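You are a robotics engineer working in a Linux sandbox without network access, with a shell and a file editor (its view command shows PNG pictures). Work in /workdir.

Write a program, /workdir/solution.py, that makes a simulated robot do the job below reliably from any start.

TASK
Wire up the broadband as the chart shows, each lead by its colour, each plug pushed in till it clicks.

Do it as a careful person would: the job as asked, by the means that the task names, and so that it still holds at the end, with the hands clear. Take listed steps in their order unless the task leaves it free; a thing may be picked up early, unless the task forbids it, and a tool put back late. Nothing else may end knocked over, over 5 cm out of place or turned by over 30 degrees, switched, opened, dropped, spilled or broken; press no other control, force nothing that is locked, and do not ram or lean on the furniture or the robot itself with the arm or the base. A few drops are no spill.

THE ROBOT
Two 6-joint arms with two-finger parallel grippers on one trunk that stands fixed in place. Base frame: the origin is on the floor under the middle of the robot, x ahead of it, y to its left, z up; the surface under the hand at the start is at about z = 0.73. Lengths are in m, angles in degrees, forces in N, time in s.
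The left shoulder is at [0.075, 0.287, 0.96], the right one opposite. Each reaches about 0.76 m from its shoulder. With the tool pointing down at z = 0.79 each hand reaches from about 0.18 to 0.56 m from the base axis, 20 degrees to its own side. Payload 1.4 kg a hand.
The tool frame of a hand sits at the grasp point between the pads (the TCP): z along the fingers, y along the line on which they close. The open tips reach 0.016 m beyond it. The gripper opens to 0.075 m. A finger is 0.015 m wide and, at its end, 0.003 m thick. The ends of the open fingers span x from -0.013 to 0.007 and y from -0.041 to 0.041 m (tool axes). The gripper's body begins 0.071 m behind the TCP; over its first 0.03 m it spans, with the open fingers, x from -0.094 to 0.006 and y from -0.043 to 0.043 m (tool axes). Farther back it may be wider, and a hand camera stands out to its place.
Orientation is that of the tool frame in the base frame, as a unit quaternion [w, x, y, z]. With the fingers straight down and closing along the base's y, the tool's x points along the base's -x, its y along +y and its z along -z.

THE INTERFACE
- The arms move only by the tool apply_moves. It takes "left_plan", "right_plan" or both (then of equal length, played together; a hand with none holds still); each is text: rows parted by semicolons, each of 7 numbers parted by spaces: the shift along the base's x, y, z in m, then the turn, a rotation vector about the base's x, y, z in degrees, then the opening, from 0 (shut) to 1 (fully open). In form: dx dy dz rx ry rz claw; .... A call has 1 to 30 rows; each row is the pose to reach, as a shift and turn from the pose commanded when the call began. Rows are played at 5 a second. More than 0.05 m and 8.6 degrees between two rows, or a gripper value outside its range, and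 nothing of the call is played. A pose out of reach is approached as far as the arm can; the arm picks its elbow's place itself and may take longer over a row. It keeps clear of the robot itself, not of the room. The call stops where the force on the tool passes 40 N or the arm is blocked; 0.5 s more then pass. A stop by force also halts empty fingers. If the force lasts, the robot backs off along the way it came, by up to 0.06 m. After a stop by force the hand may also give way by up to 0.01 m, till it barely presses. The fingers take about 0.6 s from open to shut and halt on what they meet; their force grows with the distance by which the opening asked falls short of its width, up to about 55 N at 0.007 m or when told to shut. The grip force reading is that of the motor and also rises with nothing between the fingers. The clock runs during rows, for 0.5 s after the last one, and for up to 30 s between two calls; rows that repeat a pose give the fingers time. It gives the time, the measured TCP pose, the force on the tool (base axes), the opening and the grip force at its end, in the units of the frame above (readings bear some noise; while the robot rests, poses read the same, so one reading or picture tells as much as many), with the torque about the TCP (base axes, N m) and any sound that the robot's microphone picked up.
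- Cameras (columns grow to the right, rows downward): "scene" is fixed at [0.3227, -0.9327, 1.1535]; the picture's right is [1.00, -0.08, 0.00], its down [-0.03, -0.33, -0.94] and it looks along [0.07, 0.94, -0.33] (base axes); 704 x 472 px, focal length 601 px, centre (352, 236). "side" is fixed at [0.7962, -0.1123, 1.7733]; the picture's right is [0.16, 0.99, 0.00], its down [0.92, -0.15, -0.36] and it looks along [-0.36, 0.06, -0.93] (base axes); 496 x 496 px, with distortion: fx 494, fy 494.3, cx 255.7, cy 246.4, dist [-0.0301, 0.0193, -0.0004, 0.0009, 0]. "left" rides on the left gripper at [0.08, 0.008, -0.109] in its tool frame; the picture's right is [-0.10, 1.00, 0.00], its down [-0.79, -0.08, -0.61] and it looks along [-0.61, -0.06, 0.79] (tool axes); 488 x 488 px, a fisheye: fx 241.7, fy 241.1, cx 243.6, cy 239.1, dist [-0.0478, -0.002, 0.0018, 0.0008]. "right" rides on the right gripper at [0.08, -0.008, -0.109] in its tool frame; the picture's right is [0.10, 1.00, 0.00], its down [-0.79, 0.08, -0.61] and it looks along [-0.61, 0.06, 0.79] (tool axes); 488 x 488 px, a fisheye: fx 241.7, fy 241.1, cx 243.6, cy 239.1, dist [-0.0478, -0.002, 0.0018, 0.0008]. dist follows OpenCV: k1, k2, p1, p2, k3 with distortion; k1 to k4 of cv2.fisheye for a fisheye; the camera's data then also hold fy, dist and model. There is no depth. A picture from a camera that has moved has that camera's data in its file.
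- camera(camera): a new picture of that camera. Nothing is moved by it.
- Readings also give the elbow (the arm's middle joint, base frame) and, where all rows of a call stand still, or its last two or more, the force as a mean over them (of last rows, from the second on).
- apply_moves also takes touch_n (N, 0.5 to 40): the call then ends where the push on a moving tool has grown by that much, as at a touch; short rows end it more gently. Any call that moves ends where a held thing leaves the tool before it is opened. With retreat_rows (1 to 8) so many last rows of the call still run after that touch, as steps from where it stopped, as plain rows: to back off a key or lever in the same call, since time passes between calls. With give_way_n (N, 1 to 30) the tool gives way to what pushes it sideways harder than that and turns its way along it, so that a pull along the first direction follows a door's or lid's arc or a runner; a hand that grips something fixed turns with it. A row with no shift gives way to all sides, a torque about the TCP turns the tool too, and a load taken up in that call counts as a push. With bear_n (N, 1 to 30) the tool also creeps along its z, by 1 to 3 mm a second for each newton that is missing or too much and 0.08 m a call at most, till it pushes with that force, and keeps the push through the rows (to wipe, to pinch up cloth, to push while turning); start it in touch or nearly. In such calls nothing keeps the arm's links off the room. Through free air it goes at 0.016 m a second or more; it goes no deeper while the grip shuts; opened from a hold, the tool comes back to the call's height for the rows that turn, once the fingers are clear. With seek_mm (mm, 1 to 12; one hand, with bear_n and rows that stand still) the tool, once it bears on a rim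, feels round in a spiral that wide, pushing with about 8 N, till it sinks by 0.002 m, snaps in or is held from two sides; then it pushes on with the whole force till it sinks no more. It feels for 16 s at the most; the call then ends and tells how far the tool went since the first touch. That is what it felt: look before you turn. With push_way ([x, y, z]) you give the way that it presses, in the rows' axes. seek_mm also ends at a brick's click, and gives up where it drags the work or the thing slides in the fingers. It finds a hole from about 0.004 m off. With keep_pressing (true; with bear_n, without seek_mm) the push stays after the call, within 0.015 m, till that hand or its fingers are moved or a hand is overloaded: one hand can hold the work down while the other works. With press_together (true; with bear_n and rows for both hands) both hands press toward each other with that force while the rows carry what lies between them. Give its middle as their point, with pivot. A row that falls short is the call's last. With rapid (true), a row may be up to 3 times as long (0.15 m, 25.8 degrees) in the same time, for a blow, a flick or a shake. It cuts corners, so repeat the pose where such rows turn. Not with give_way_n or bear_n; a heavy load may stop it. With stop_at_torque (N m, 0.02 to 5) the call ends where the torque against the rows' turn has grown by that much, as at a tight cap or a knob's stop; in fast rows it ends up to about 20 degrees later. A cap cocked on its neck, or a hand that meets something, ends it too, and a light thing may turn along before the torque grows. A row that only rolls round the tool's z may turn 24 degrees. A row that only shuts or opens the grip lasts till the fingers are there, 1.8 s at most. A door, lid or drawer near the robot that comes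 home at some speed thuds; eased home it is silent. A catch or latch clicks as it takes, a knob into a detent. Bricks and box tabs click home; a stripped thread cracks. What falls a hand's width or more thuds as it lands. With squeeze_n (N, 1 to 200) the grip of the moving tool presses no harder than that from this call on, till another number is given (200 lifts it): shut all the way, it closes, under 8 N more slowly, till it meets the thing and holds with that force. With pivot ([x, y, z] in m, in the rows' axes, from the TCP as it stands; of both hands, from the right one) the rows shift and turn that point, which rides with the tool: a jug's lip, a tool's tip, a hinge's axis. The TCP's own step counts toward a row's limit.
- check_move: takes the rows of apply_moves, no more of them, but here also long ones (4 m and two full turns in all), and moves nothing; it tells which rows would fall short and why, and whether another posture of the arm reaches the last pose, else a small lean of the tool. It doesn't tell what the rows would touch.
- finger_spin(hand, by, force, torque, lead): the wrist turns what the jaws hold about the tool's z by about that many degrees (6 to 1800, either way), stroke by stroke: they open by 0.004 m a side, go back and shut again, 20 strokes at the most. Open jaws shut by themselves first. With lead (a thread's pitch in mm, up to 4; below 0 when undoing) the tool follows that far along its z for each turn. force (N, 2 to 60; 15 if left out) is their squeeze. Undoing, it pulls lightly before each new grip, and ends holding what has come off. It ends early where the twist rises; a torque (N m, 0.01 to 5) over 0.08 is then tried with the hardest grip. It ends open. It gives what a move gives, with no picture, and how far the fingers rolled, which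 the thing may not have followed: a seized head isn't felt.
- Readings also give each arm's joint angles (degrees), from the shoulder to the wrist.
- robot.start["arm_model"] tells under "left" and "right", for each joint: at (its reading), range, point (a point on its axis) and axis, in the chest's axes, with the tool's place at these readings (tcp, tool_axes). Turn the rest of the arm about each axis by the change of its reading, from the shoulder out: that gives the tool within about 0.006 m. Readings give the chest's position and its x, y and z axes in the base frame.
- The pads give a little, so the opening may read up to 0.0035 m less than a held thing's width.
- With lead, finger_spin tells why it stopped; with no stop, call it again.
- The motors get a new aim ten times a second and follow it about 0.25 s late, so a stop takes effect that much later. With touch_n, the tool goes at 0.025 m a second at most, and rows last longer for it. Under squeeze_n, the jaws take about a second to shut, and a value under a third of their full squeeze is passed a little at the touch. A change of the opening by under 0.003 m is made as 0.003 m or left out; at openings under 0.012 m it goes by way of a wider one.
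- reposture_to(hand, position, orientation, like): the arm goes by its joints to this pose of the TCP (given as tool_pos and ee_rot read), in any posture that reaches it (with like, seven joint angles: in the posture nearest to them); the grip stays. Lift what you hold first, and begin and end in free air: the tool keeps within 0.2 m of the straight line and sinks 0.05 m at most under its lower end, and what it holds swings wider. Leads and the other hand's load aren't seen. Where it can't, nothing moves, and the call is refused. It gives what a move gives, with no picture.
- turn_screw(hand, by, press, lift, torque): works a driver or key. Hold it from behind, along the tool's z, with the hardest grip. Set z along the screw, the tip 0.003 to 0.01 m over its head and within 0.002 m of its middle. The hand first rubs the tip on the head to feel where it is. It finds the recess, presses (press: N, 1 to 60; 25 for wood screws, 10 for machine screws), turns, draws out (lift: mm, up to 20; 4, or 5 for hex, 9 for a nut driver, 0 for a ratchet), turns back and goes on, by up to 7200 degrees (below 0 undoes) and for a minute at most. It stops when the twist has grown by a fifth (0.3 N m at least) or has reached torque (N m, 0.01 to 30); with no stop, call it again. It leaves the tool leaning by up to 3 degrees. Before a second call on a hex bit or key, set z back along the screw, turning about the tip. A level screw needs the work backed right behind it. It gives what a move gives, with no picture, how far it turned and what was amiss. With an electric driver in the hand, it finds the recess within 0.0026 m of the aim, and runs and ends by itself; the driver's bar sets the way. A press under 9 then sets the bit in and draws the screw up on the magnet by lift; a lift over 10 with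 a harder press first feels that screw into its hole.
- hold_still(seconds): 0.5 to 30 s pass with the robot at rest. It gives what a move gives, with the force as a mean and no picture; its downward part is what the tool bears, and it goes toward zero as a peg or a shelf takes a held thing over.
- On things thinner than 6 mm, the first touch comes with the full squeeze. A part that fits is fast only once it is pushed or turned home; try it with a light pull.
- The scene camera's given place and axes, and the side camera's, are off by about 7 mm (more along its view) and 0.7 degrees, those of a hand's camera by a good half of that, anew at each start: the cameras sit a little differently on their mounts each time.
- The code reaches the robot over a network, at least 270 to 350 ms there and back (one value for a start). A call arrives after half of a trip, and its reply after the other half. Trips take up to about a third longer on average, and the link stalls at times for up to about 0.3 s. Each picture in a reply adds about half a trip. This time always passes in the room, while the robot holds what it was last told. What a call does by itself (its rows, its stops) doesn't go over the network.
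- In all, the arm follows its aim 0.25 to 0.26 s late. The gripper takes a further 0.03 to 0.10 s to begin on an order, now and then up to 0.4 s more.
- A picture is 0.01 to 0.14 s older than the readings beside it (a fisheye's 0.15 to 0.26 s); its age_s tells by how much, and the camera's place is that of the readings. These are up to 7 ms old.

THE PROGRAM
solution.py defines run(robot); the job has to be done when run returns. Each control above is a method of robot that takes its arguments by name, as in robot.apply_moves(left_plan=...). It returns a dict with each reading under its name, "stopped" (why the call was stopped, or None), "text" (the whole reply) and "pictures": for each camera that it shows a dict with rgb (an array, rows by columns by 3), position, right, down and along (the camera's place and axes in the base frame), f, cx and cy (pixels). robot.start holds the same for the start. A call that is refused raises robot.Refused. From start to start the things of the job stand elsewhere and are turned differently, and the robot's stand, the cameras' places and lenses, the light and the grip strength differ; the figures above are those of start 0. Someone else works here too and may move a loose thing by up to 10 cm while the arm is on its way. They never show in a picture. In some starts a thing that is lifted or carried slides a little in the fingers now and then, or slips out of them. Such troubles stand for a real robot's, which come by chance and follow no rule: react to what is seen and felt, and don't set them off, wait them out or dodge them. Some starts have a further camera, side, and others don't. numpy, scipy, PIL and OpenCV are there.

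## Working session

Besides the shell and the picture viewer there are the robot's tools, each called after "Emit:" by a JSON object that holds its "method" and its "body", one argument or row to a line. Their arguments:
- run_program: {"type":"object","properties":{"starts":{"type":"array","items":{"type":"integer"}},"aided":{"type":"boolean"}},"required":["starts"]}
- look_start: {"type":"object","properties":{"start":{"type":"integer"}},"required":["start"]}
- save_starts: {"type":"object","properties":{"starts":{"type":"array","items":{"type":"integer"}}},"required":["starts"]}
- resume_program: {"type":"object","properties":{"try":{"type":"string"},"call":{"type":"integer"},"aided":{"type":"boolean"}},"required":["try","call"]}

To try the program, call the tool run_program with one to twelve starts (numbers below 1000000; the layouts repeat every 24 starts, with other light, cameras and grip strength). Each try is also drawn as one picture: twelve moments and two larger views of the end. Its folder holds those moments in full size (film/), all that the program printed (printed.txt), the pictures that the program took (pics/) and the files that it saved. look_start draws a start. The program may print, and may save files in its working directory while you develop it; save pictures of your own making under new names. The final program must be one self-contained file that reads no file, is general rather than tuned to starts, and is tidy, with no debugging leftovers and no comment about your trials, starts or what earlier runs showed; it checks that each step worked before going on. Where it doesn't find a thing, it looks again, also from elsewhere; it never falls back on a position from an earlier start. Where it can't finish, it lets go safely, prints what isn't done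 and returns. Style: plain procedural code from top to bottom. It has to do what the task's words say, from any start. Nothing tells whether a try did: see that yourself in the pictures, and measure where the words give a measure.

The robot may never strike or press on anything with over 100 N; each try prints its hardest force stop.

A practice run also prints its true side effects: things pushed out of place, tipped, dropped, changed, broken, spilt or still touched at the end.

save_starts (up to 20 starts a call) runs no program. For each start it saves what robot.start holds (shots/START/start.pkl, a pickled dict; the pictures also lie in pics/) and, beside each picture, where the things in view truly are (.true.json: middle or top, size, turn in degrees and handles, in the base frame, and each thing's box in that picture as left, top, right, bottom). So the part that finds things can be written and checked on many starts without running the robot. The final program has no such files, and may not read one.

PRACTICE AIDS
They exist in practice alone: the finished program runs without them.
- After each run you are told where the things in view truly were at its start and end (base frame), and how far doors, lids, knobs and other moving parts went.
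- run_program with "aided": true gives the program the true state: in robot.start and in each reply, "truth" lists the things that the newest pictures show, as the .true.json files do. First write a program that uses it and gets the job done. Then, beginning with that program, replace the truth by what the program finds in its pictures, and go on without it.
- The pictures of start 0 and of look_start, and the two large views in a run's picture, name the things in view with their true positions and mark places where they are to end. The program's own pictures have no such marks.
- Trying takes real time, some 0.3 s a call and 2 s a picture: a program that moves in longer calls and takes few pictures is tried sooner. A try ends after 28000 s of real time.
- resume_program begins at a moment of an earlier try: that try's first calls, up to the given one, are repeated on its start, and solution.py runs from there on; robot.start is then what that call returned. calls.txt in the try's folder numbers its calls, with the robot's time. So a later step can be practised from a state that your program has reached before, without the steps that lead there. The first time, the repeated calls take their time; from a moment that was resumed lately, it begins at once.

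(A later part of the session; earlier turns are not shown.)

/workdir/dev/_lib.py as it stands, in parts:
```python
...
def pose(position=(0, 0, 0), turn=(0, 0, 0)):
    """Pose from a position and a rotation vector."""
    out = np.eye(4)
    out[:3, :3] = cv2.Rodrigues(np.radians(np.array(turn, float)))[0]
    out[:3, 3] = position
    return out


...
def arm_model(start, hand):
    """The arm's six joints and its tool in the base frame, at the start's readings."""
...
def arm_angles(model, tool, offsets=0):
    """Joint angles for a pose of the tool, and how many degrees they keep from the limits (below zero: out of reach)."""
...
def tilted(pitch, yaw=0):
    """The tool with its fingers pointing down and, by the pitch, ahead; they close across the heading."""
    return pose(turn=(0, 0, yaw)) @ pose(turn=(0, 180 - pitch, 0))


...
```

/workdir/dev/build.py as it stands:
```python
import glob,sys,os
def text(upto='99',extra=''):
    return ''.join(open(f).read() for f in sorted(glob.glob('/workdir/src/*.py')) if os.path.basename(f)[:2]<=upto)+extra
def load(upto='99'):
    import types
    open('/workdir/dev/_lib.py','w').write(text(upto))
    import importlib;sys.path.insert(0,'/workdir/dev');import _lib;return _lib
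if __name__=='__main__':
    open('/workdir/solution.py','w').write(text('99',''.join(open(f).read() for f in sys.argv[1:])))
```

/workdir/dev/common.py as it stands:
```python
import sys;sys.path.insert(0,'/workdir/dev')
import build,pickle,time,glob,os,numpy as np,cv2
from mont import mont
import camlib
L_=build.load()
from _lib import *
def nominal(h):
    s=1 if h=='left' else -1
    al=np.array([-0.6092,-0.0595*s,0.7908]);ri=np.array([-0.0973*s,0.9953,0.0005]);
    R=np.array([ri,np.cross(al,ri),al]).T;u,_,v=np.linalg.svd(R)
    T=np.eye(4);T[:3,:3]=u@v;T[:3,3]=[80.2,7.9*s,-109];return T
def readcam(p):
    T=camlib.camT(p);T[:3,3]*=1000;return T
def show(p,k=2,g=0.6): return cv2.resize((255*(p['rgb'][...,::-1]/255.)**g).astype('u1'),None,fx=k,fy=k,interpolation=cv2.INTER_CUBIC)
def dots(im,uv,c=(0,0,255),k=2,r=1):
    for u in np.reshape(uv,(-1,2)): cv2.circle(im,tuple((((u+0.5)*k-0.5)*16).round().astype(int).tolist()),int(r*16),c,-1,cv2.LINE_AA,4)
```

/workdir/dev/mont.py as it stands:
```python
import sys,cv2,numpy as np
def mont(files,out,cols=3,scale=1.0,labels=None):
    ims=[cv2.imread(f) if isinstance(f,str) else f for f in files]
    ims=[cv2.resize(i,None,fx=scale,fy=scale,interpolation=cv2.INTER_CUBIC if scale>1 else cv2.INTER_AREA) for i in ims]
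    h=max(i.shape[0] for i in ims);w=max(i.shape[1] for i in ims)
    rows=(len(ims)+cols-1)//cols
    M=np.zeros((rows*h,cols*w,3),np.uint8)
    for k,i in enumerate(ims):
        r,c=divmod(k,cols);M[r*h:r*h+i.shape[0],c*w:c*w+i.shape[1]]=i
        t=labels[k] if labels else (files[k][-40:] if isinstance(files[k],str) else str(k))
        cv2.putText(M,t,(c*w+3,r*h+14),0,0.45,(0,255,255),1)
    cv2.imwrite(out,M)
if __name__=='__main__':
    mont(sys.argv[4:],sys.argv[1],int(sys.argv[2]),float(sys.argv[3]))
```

```bash
cd /workdir/dev && python - <<'E'
from common import *
st=pickle.load(open('/workdir/shots/0/start.pkl','rb'));m=arm_model(st,'left')
print(m['range'])
for z in(870,900):
  for y in(30,250,430):
    print(z,y)
    for p in(0,6,12,20):
        print('  p',p,[(x,int(arm_angles(m,pose((x,y,z))@tilted(p))[1]),int(arm_angles(m,pose((x,y,z))@tilted(p))[0][3])) for x in(300,340,380,420,460,500,540,570)])
E
```

```text
[[-148.  173.]
 [ -88.  118.]
 [   2.  175.]
 [ -88.   88.]
 [   2.  178.]
 [-118.  118.]]
870 30
  p 0 [(300, 29, 58), (340, 25, 62), (380, 20, 67), (420, 12, 75), (460, -15, 87), (500, -15, 87), (540, -15, 91), (570, -15, 80)]
  p 6 [(300, 35, 52), (340, 32, 55), (380, 28, 59), (420, 22, 65), (460, 12, 75), (500, -15, 85), (540, -15, 81), (570, -15, 76)]
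  p 12 [(300, 40, 47), (340, 38, 49), (380, 35, 52), (420, 31, 56), (460, 24, 63), (500, -4, 78), (540, -15, 78), (570, -15, 83)]
  p 20 [(300, 47, 40), (340, 46, 41), (380, 45, 42), (420, 42, 45), (460, 37, 50), (500, 25, 57), (540, -15, 75), (570, -15, 69)]
870 250
  p 0 [(300, 37, 50), (340, 35, 52), (380, 32, 55), (420, 27, 60), (460, 21, 66), (500, 12, 75), (540, -15, 90), (570, -15, 81)]
  p 6 [(300, 43, 44), (340, 42, 45), (380, 39, 48), (420, 36, 51), (460, 31, 56), (500, 24, 63), (540, 9, 75), (570, -15, 74)]
  p 12 [(300, 43, 38), (340, 48, 39), (380, 47, 40), (420, 44, 43), (460, 40, 47), (500, 34, 53), (540, 26, 61), (570, 3, 72)]
  p 20 [(300, 36, 30), (340, 44, 29), (380, 53, 30), (420, 55, 32), (460, 52, 35), (500, 48, 39), (540, 42, 45), (570, 30, 51)]
870 430
  p 0 [(300, 36, 51), (340, 34, 53), (380, 30, 57), (420, 25, 62), (460, 18, 69), (500, 7, 80), (540, -15, 93), (570, -15, 91)]
  p 6 [(300, 42, 45), (340, 40, 47), (380, 37, 50), (420, 33, 54), (460, 28, 59), (500, 20, 67), (540, -15, 87), (570, -15, 85)]
  p 12 [(300, 47, 40), (340, 47, 40), (380, 45, 42), (420, 42, 45), (460, 37, 50), (500, 31, 56), (540, 18, 66), (570, -15, 75)]
  p 20 [(300, 43, 32), (340, 50, 32), (380, 55, 32), (420, 52, 35), (460, 49, 38), (500, 45, 42), (540, 38, 49), (570, 21, 56)]
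900 30
  p 0 [(300, 23, 64), (340, 19, 68), (380, 14, 73), (420, 5, 82), (460, -15, 87), (500, -15, 91), (540, -15, 89), (570, -15, 88)]
  p 6 [(300, 29, 58), (340, 26, 61), (380, 22, 65), (420, 15, 72), (460, 0, 85), (500, -15, 88), (540, -15, 86), (570, -15, 84)]
  p 12 [(300, 34, 53), (340, 32, 55), (380, 29, 58), (420, 24, 63), (460, 17, 70), (500, -15, 78), (540, -15, 82), (570, -15, 80)]
  p 20 [(300, 41, 46), (340, 40, 47), (380, 38, 49), (420, 35, 52), (460, 31, 56), (500, 17, 64), (540, -15, 83), (570, -15, 76)]
900 250
  p 0 [(300, 30, 57), (340, 29, 58), (380, 26, 61), (420, 21, 66), (460, 15, 72), (500, 5, 82), (540, -15, 87), (570, -15, 87)]
  p 6 [(300, 36, 51), (340, 35, 52), (380, 33, 54), (420, 29, 58), (460, 25, 62), (500, 17, 70), (540, -7, 87), (570, -15, 81)]
  p 12 [(300, 41, 46), (340, 41, 46), (380, 40, 47), (420, 38, 49), (460, 34, 53), (500, 28, 59), (540, 19, 68), (570, -15, 86)]
  p 20 [(300, 41, 38), (340, 49, 37), (380, 50, 37), (420, 48, 39), (460, 46, 41), (500, 42, 45), (540, 36, 51), (570, 24, 58)]
900 430
  p 0 [(300, 29, 58), (340, 27, 60), (380, 24, 63), (420, 19, 68), (460, 12, 75), (500, -3, 91), (540, -15, 96), (570, -15, 96)]
  p 6 [(300, 35, 52), (340, 33, 54), (380, 31, 56), (420, 27, 60), (460, 22, 65), (500, 13, 74), (540, -15, 93), (570, -15, 91)]
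  p 12 [(300, 40, 47), (340, 40, 47), (380, 38, 49), (420, 35, 52), (460, 31, 56), (500, 25, 62), (540, 8, 74), (570, -15, 85)]
  p 20 [(300, 47, 40), (340, 48, 39), (380, 48, 39), (420, 46, 41), (460, 43, 44), (500, 39, 48), (540, 32, 55), (570, 13, 63)]
```

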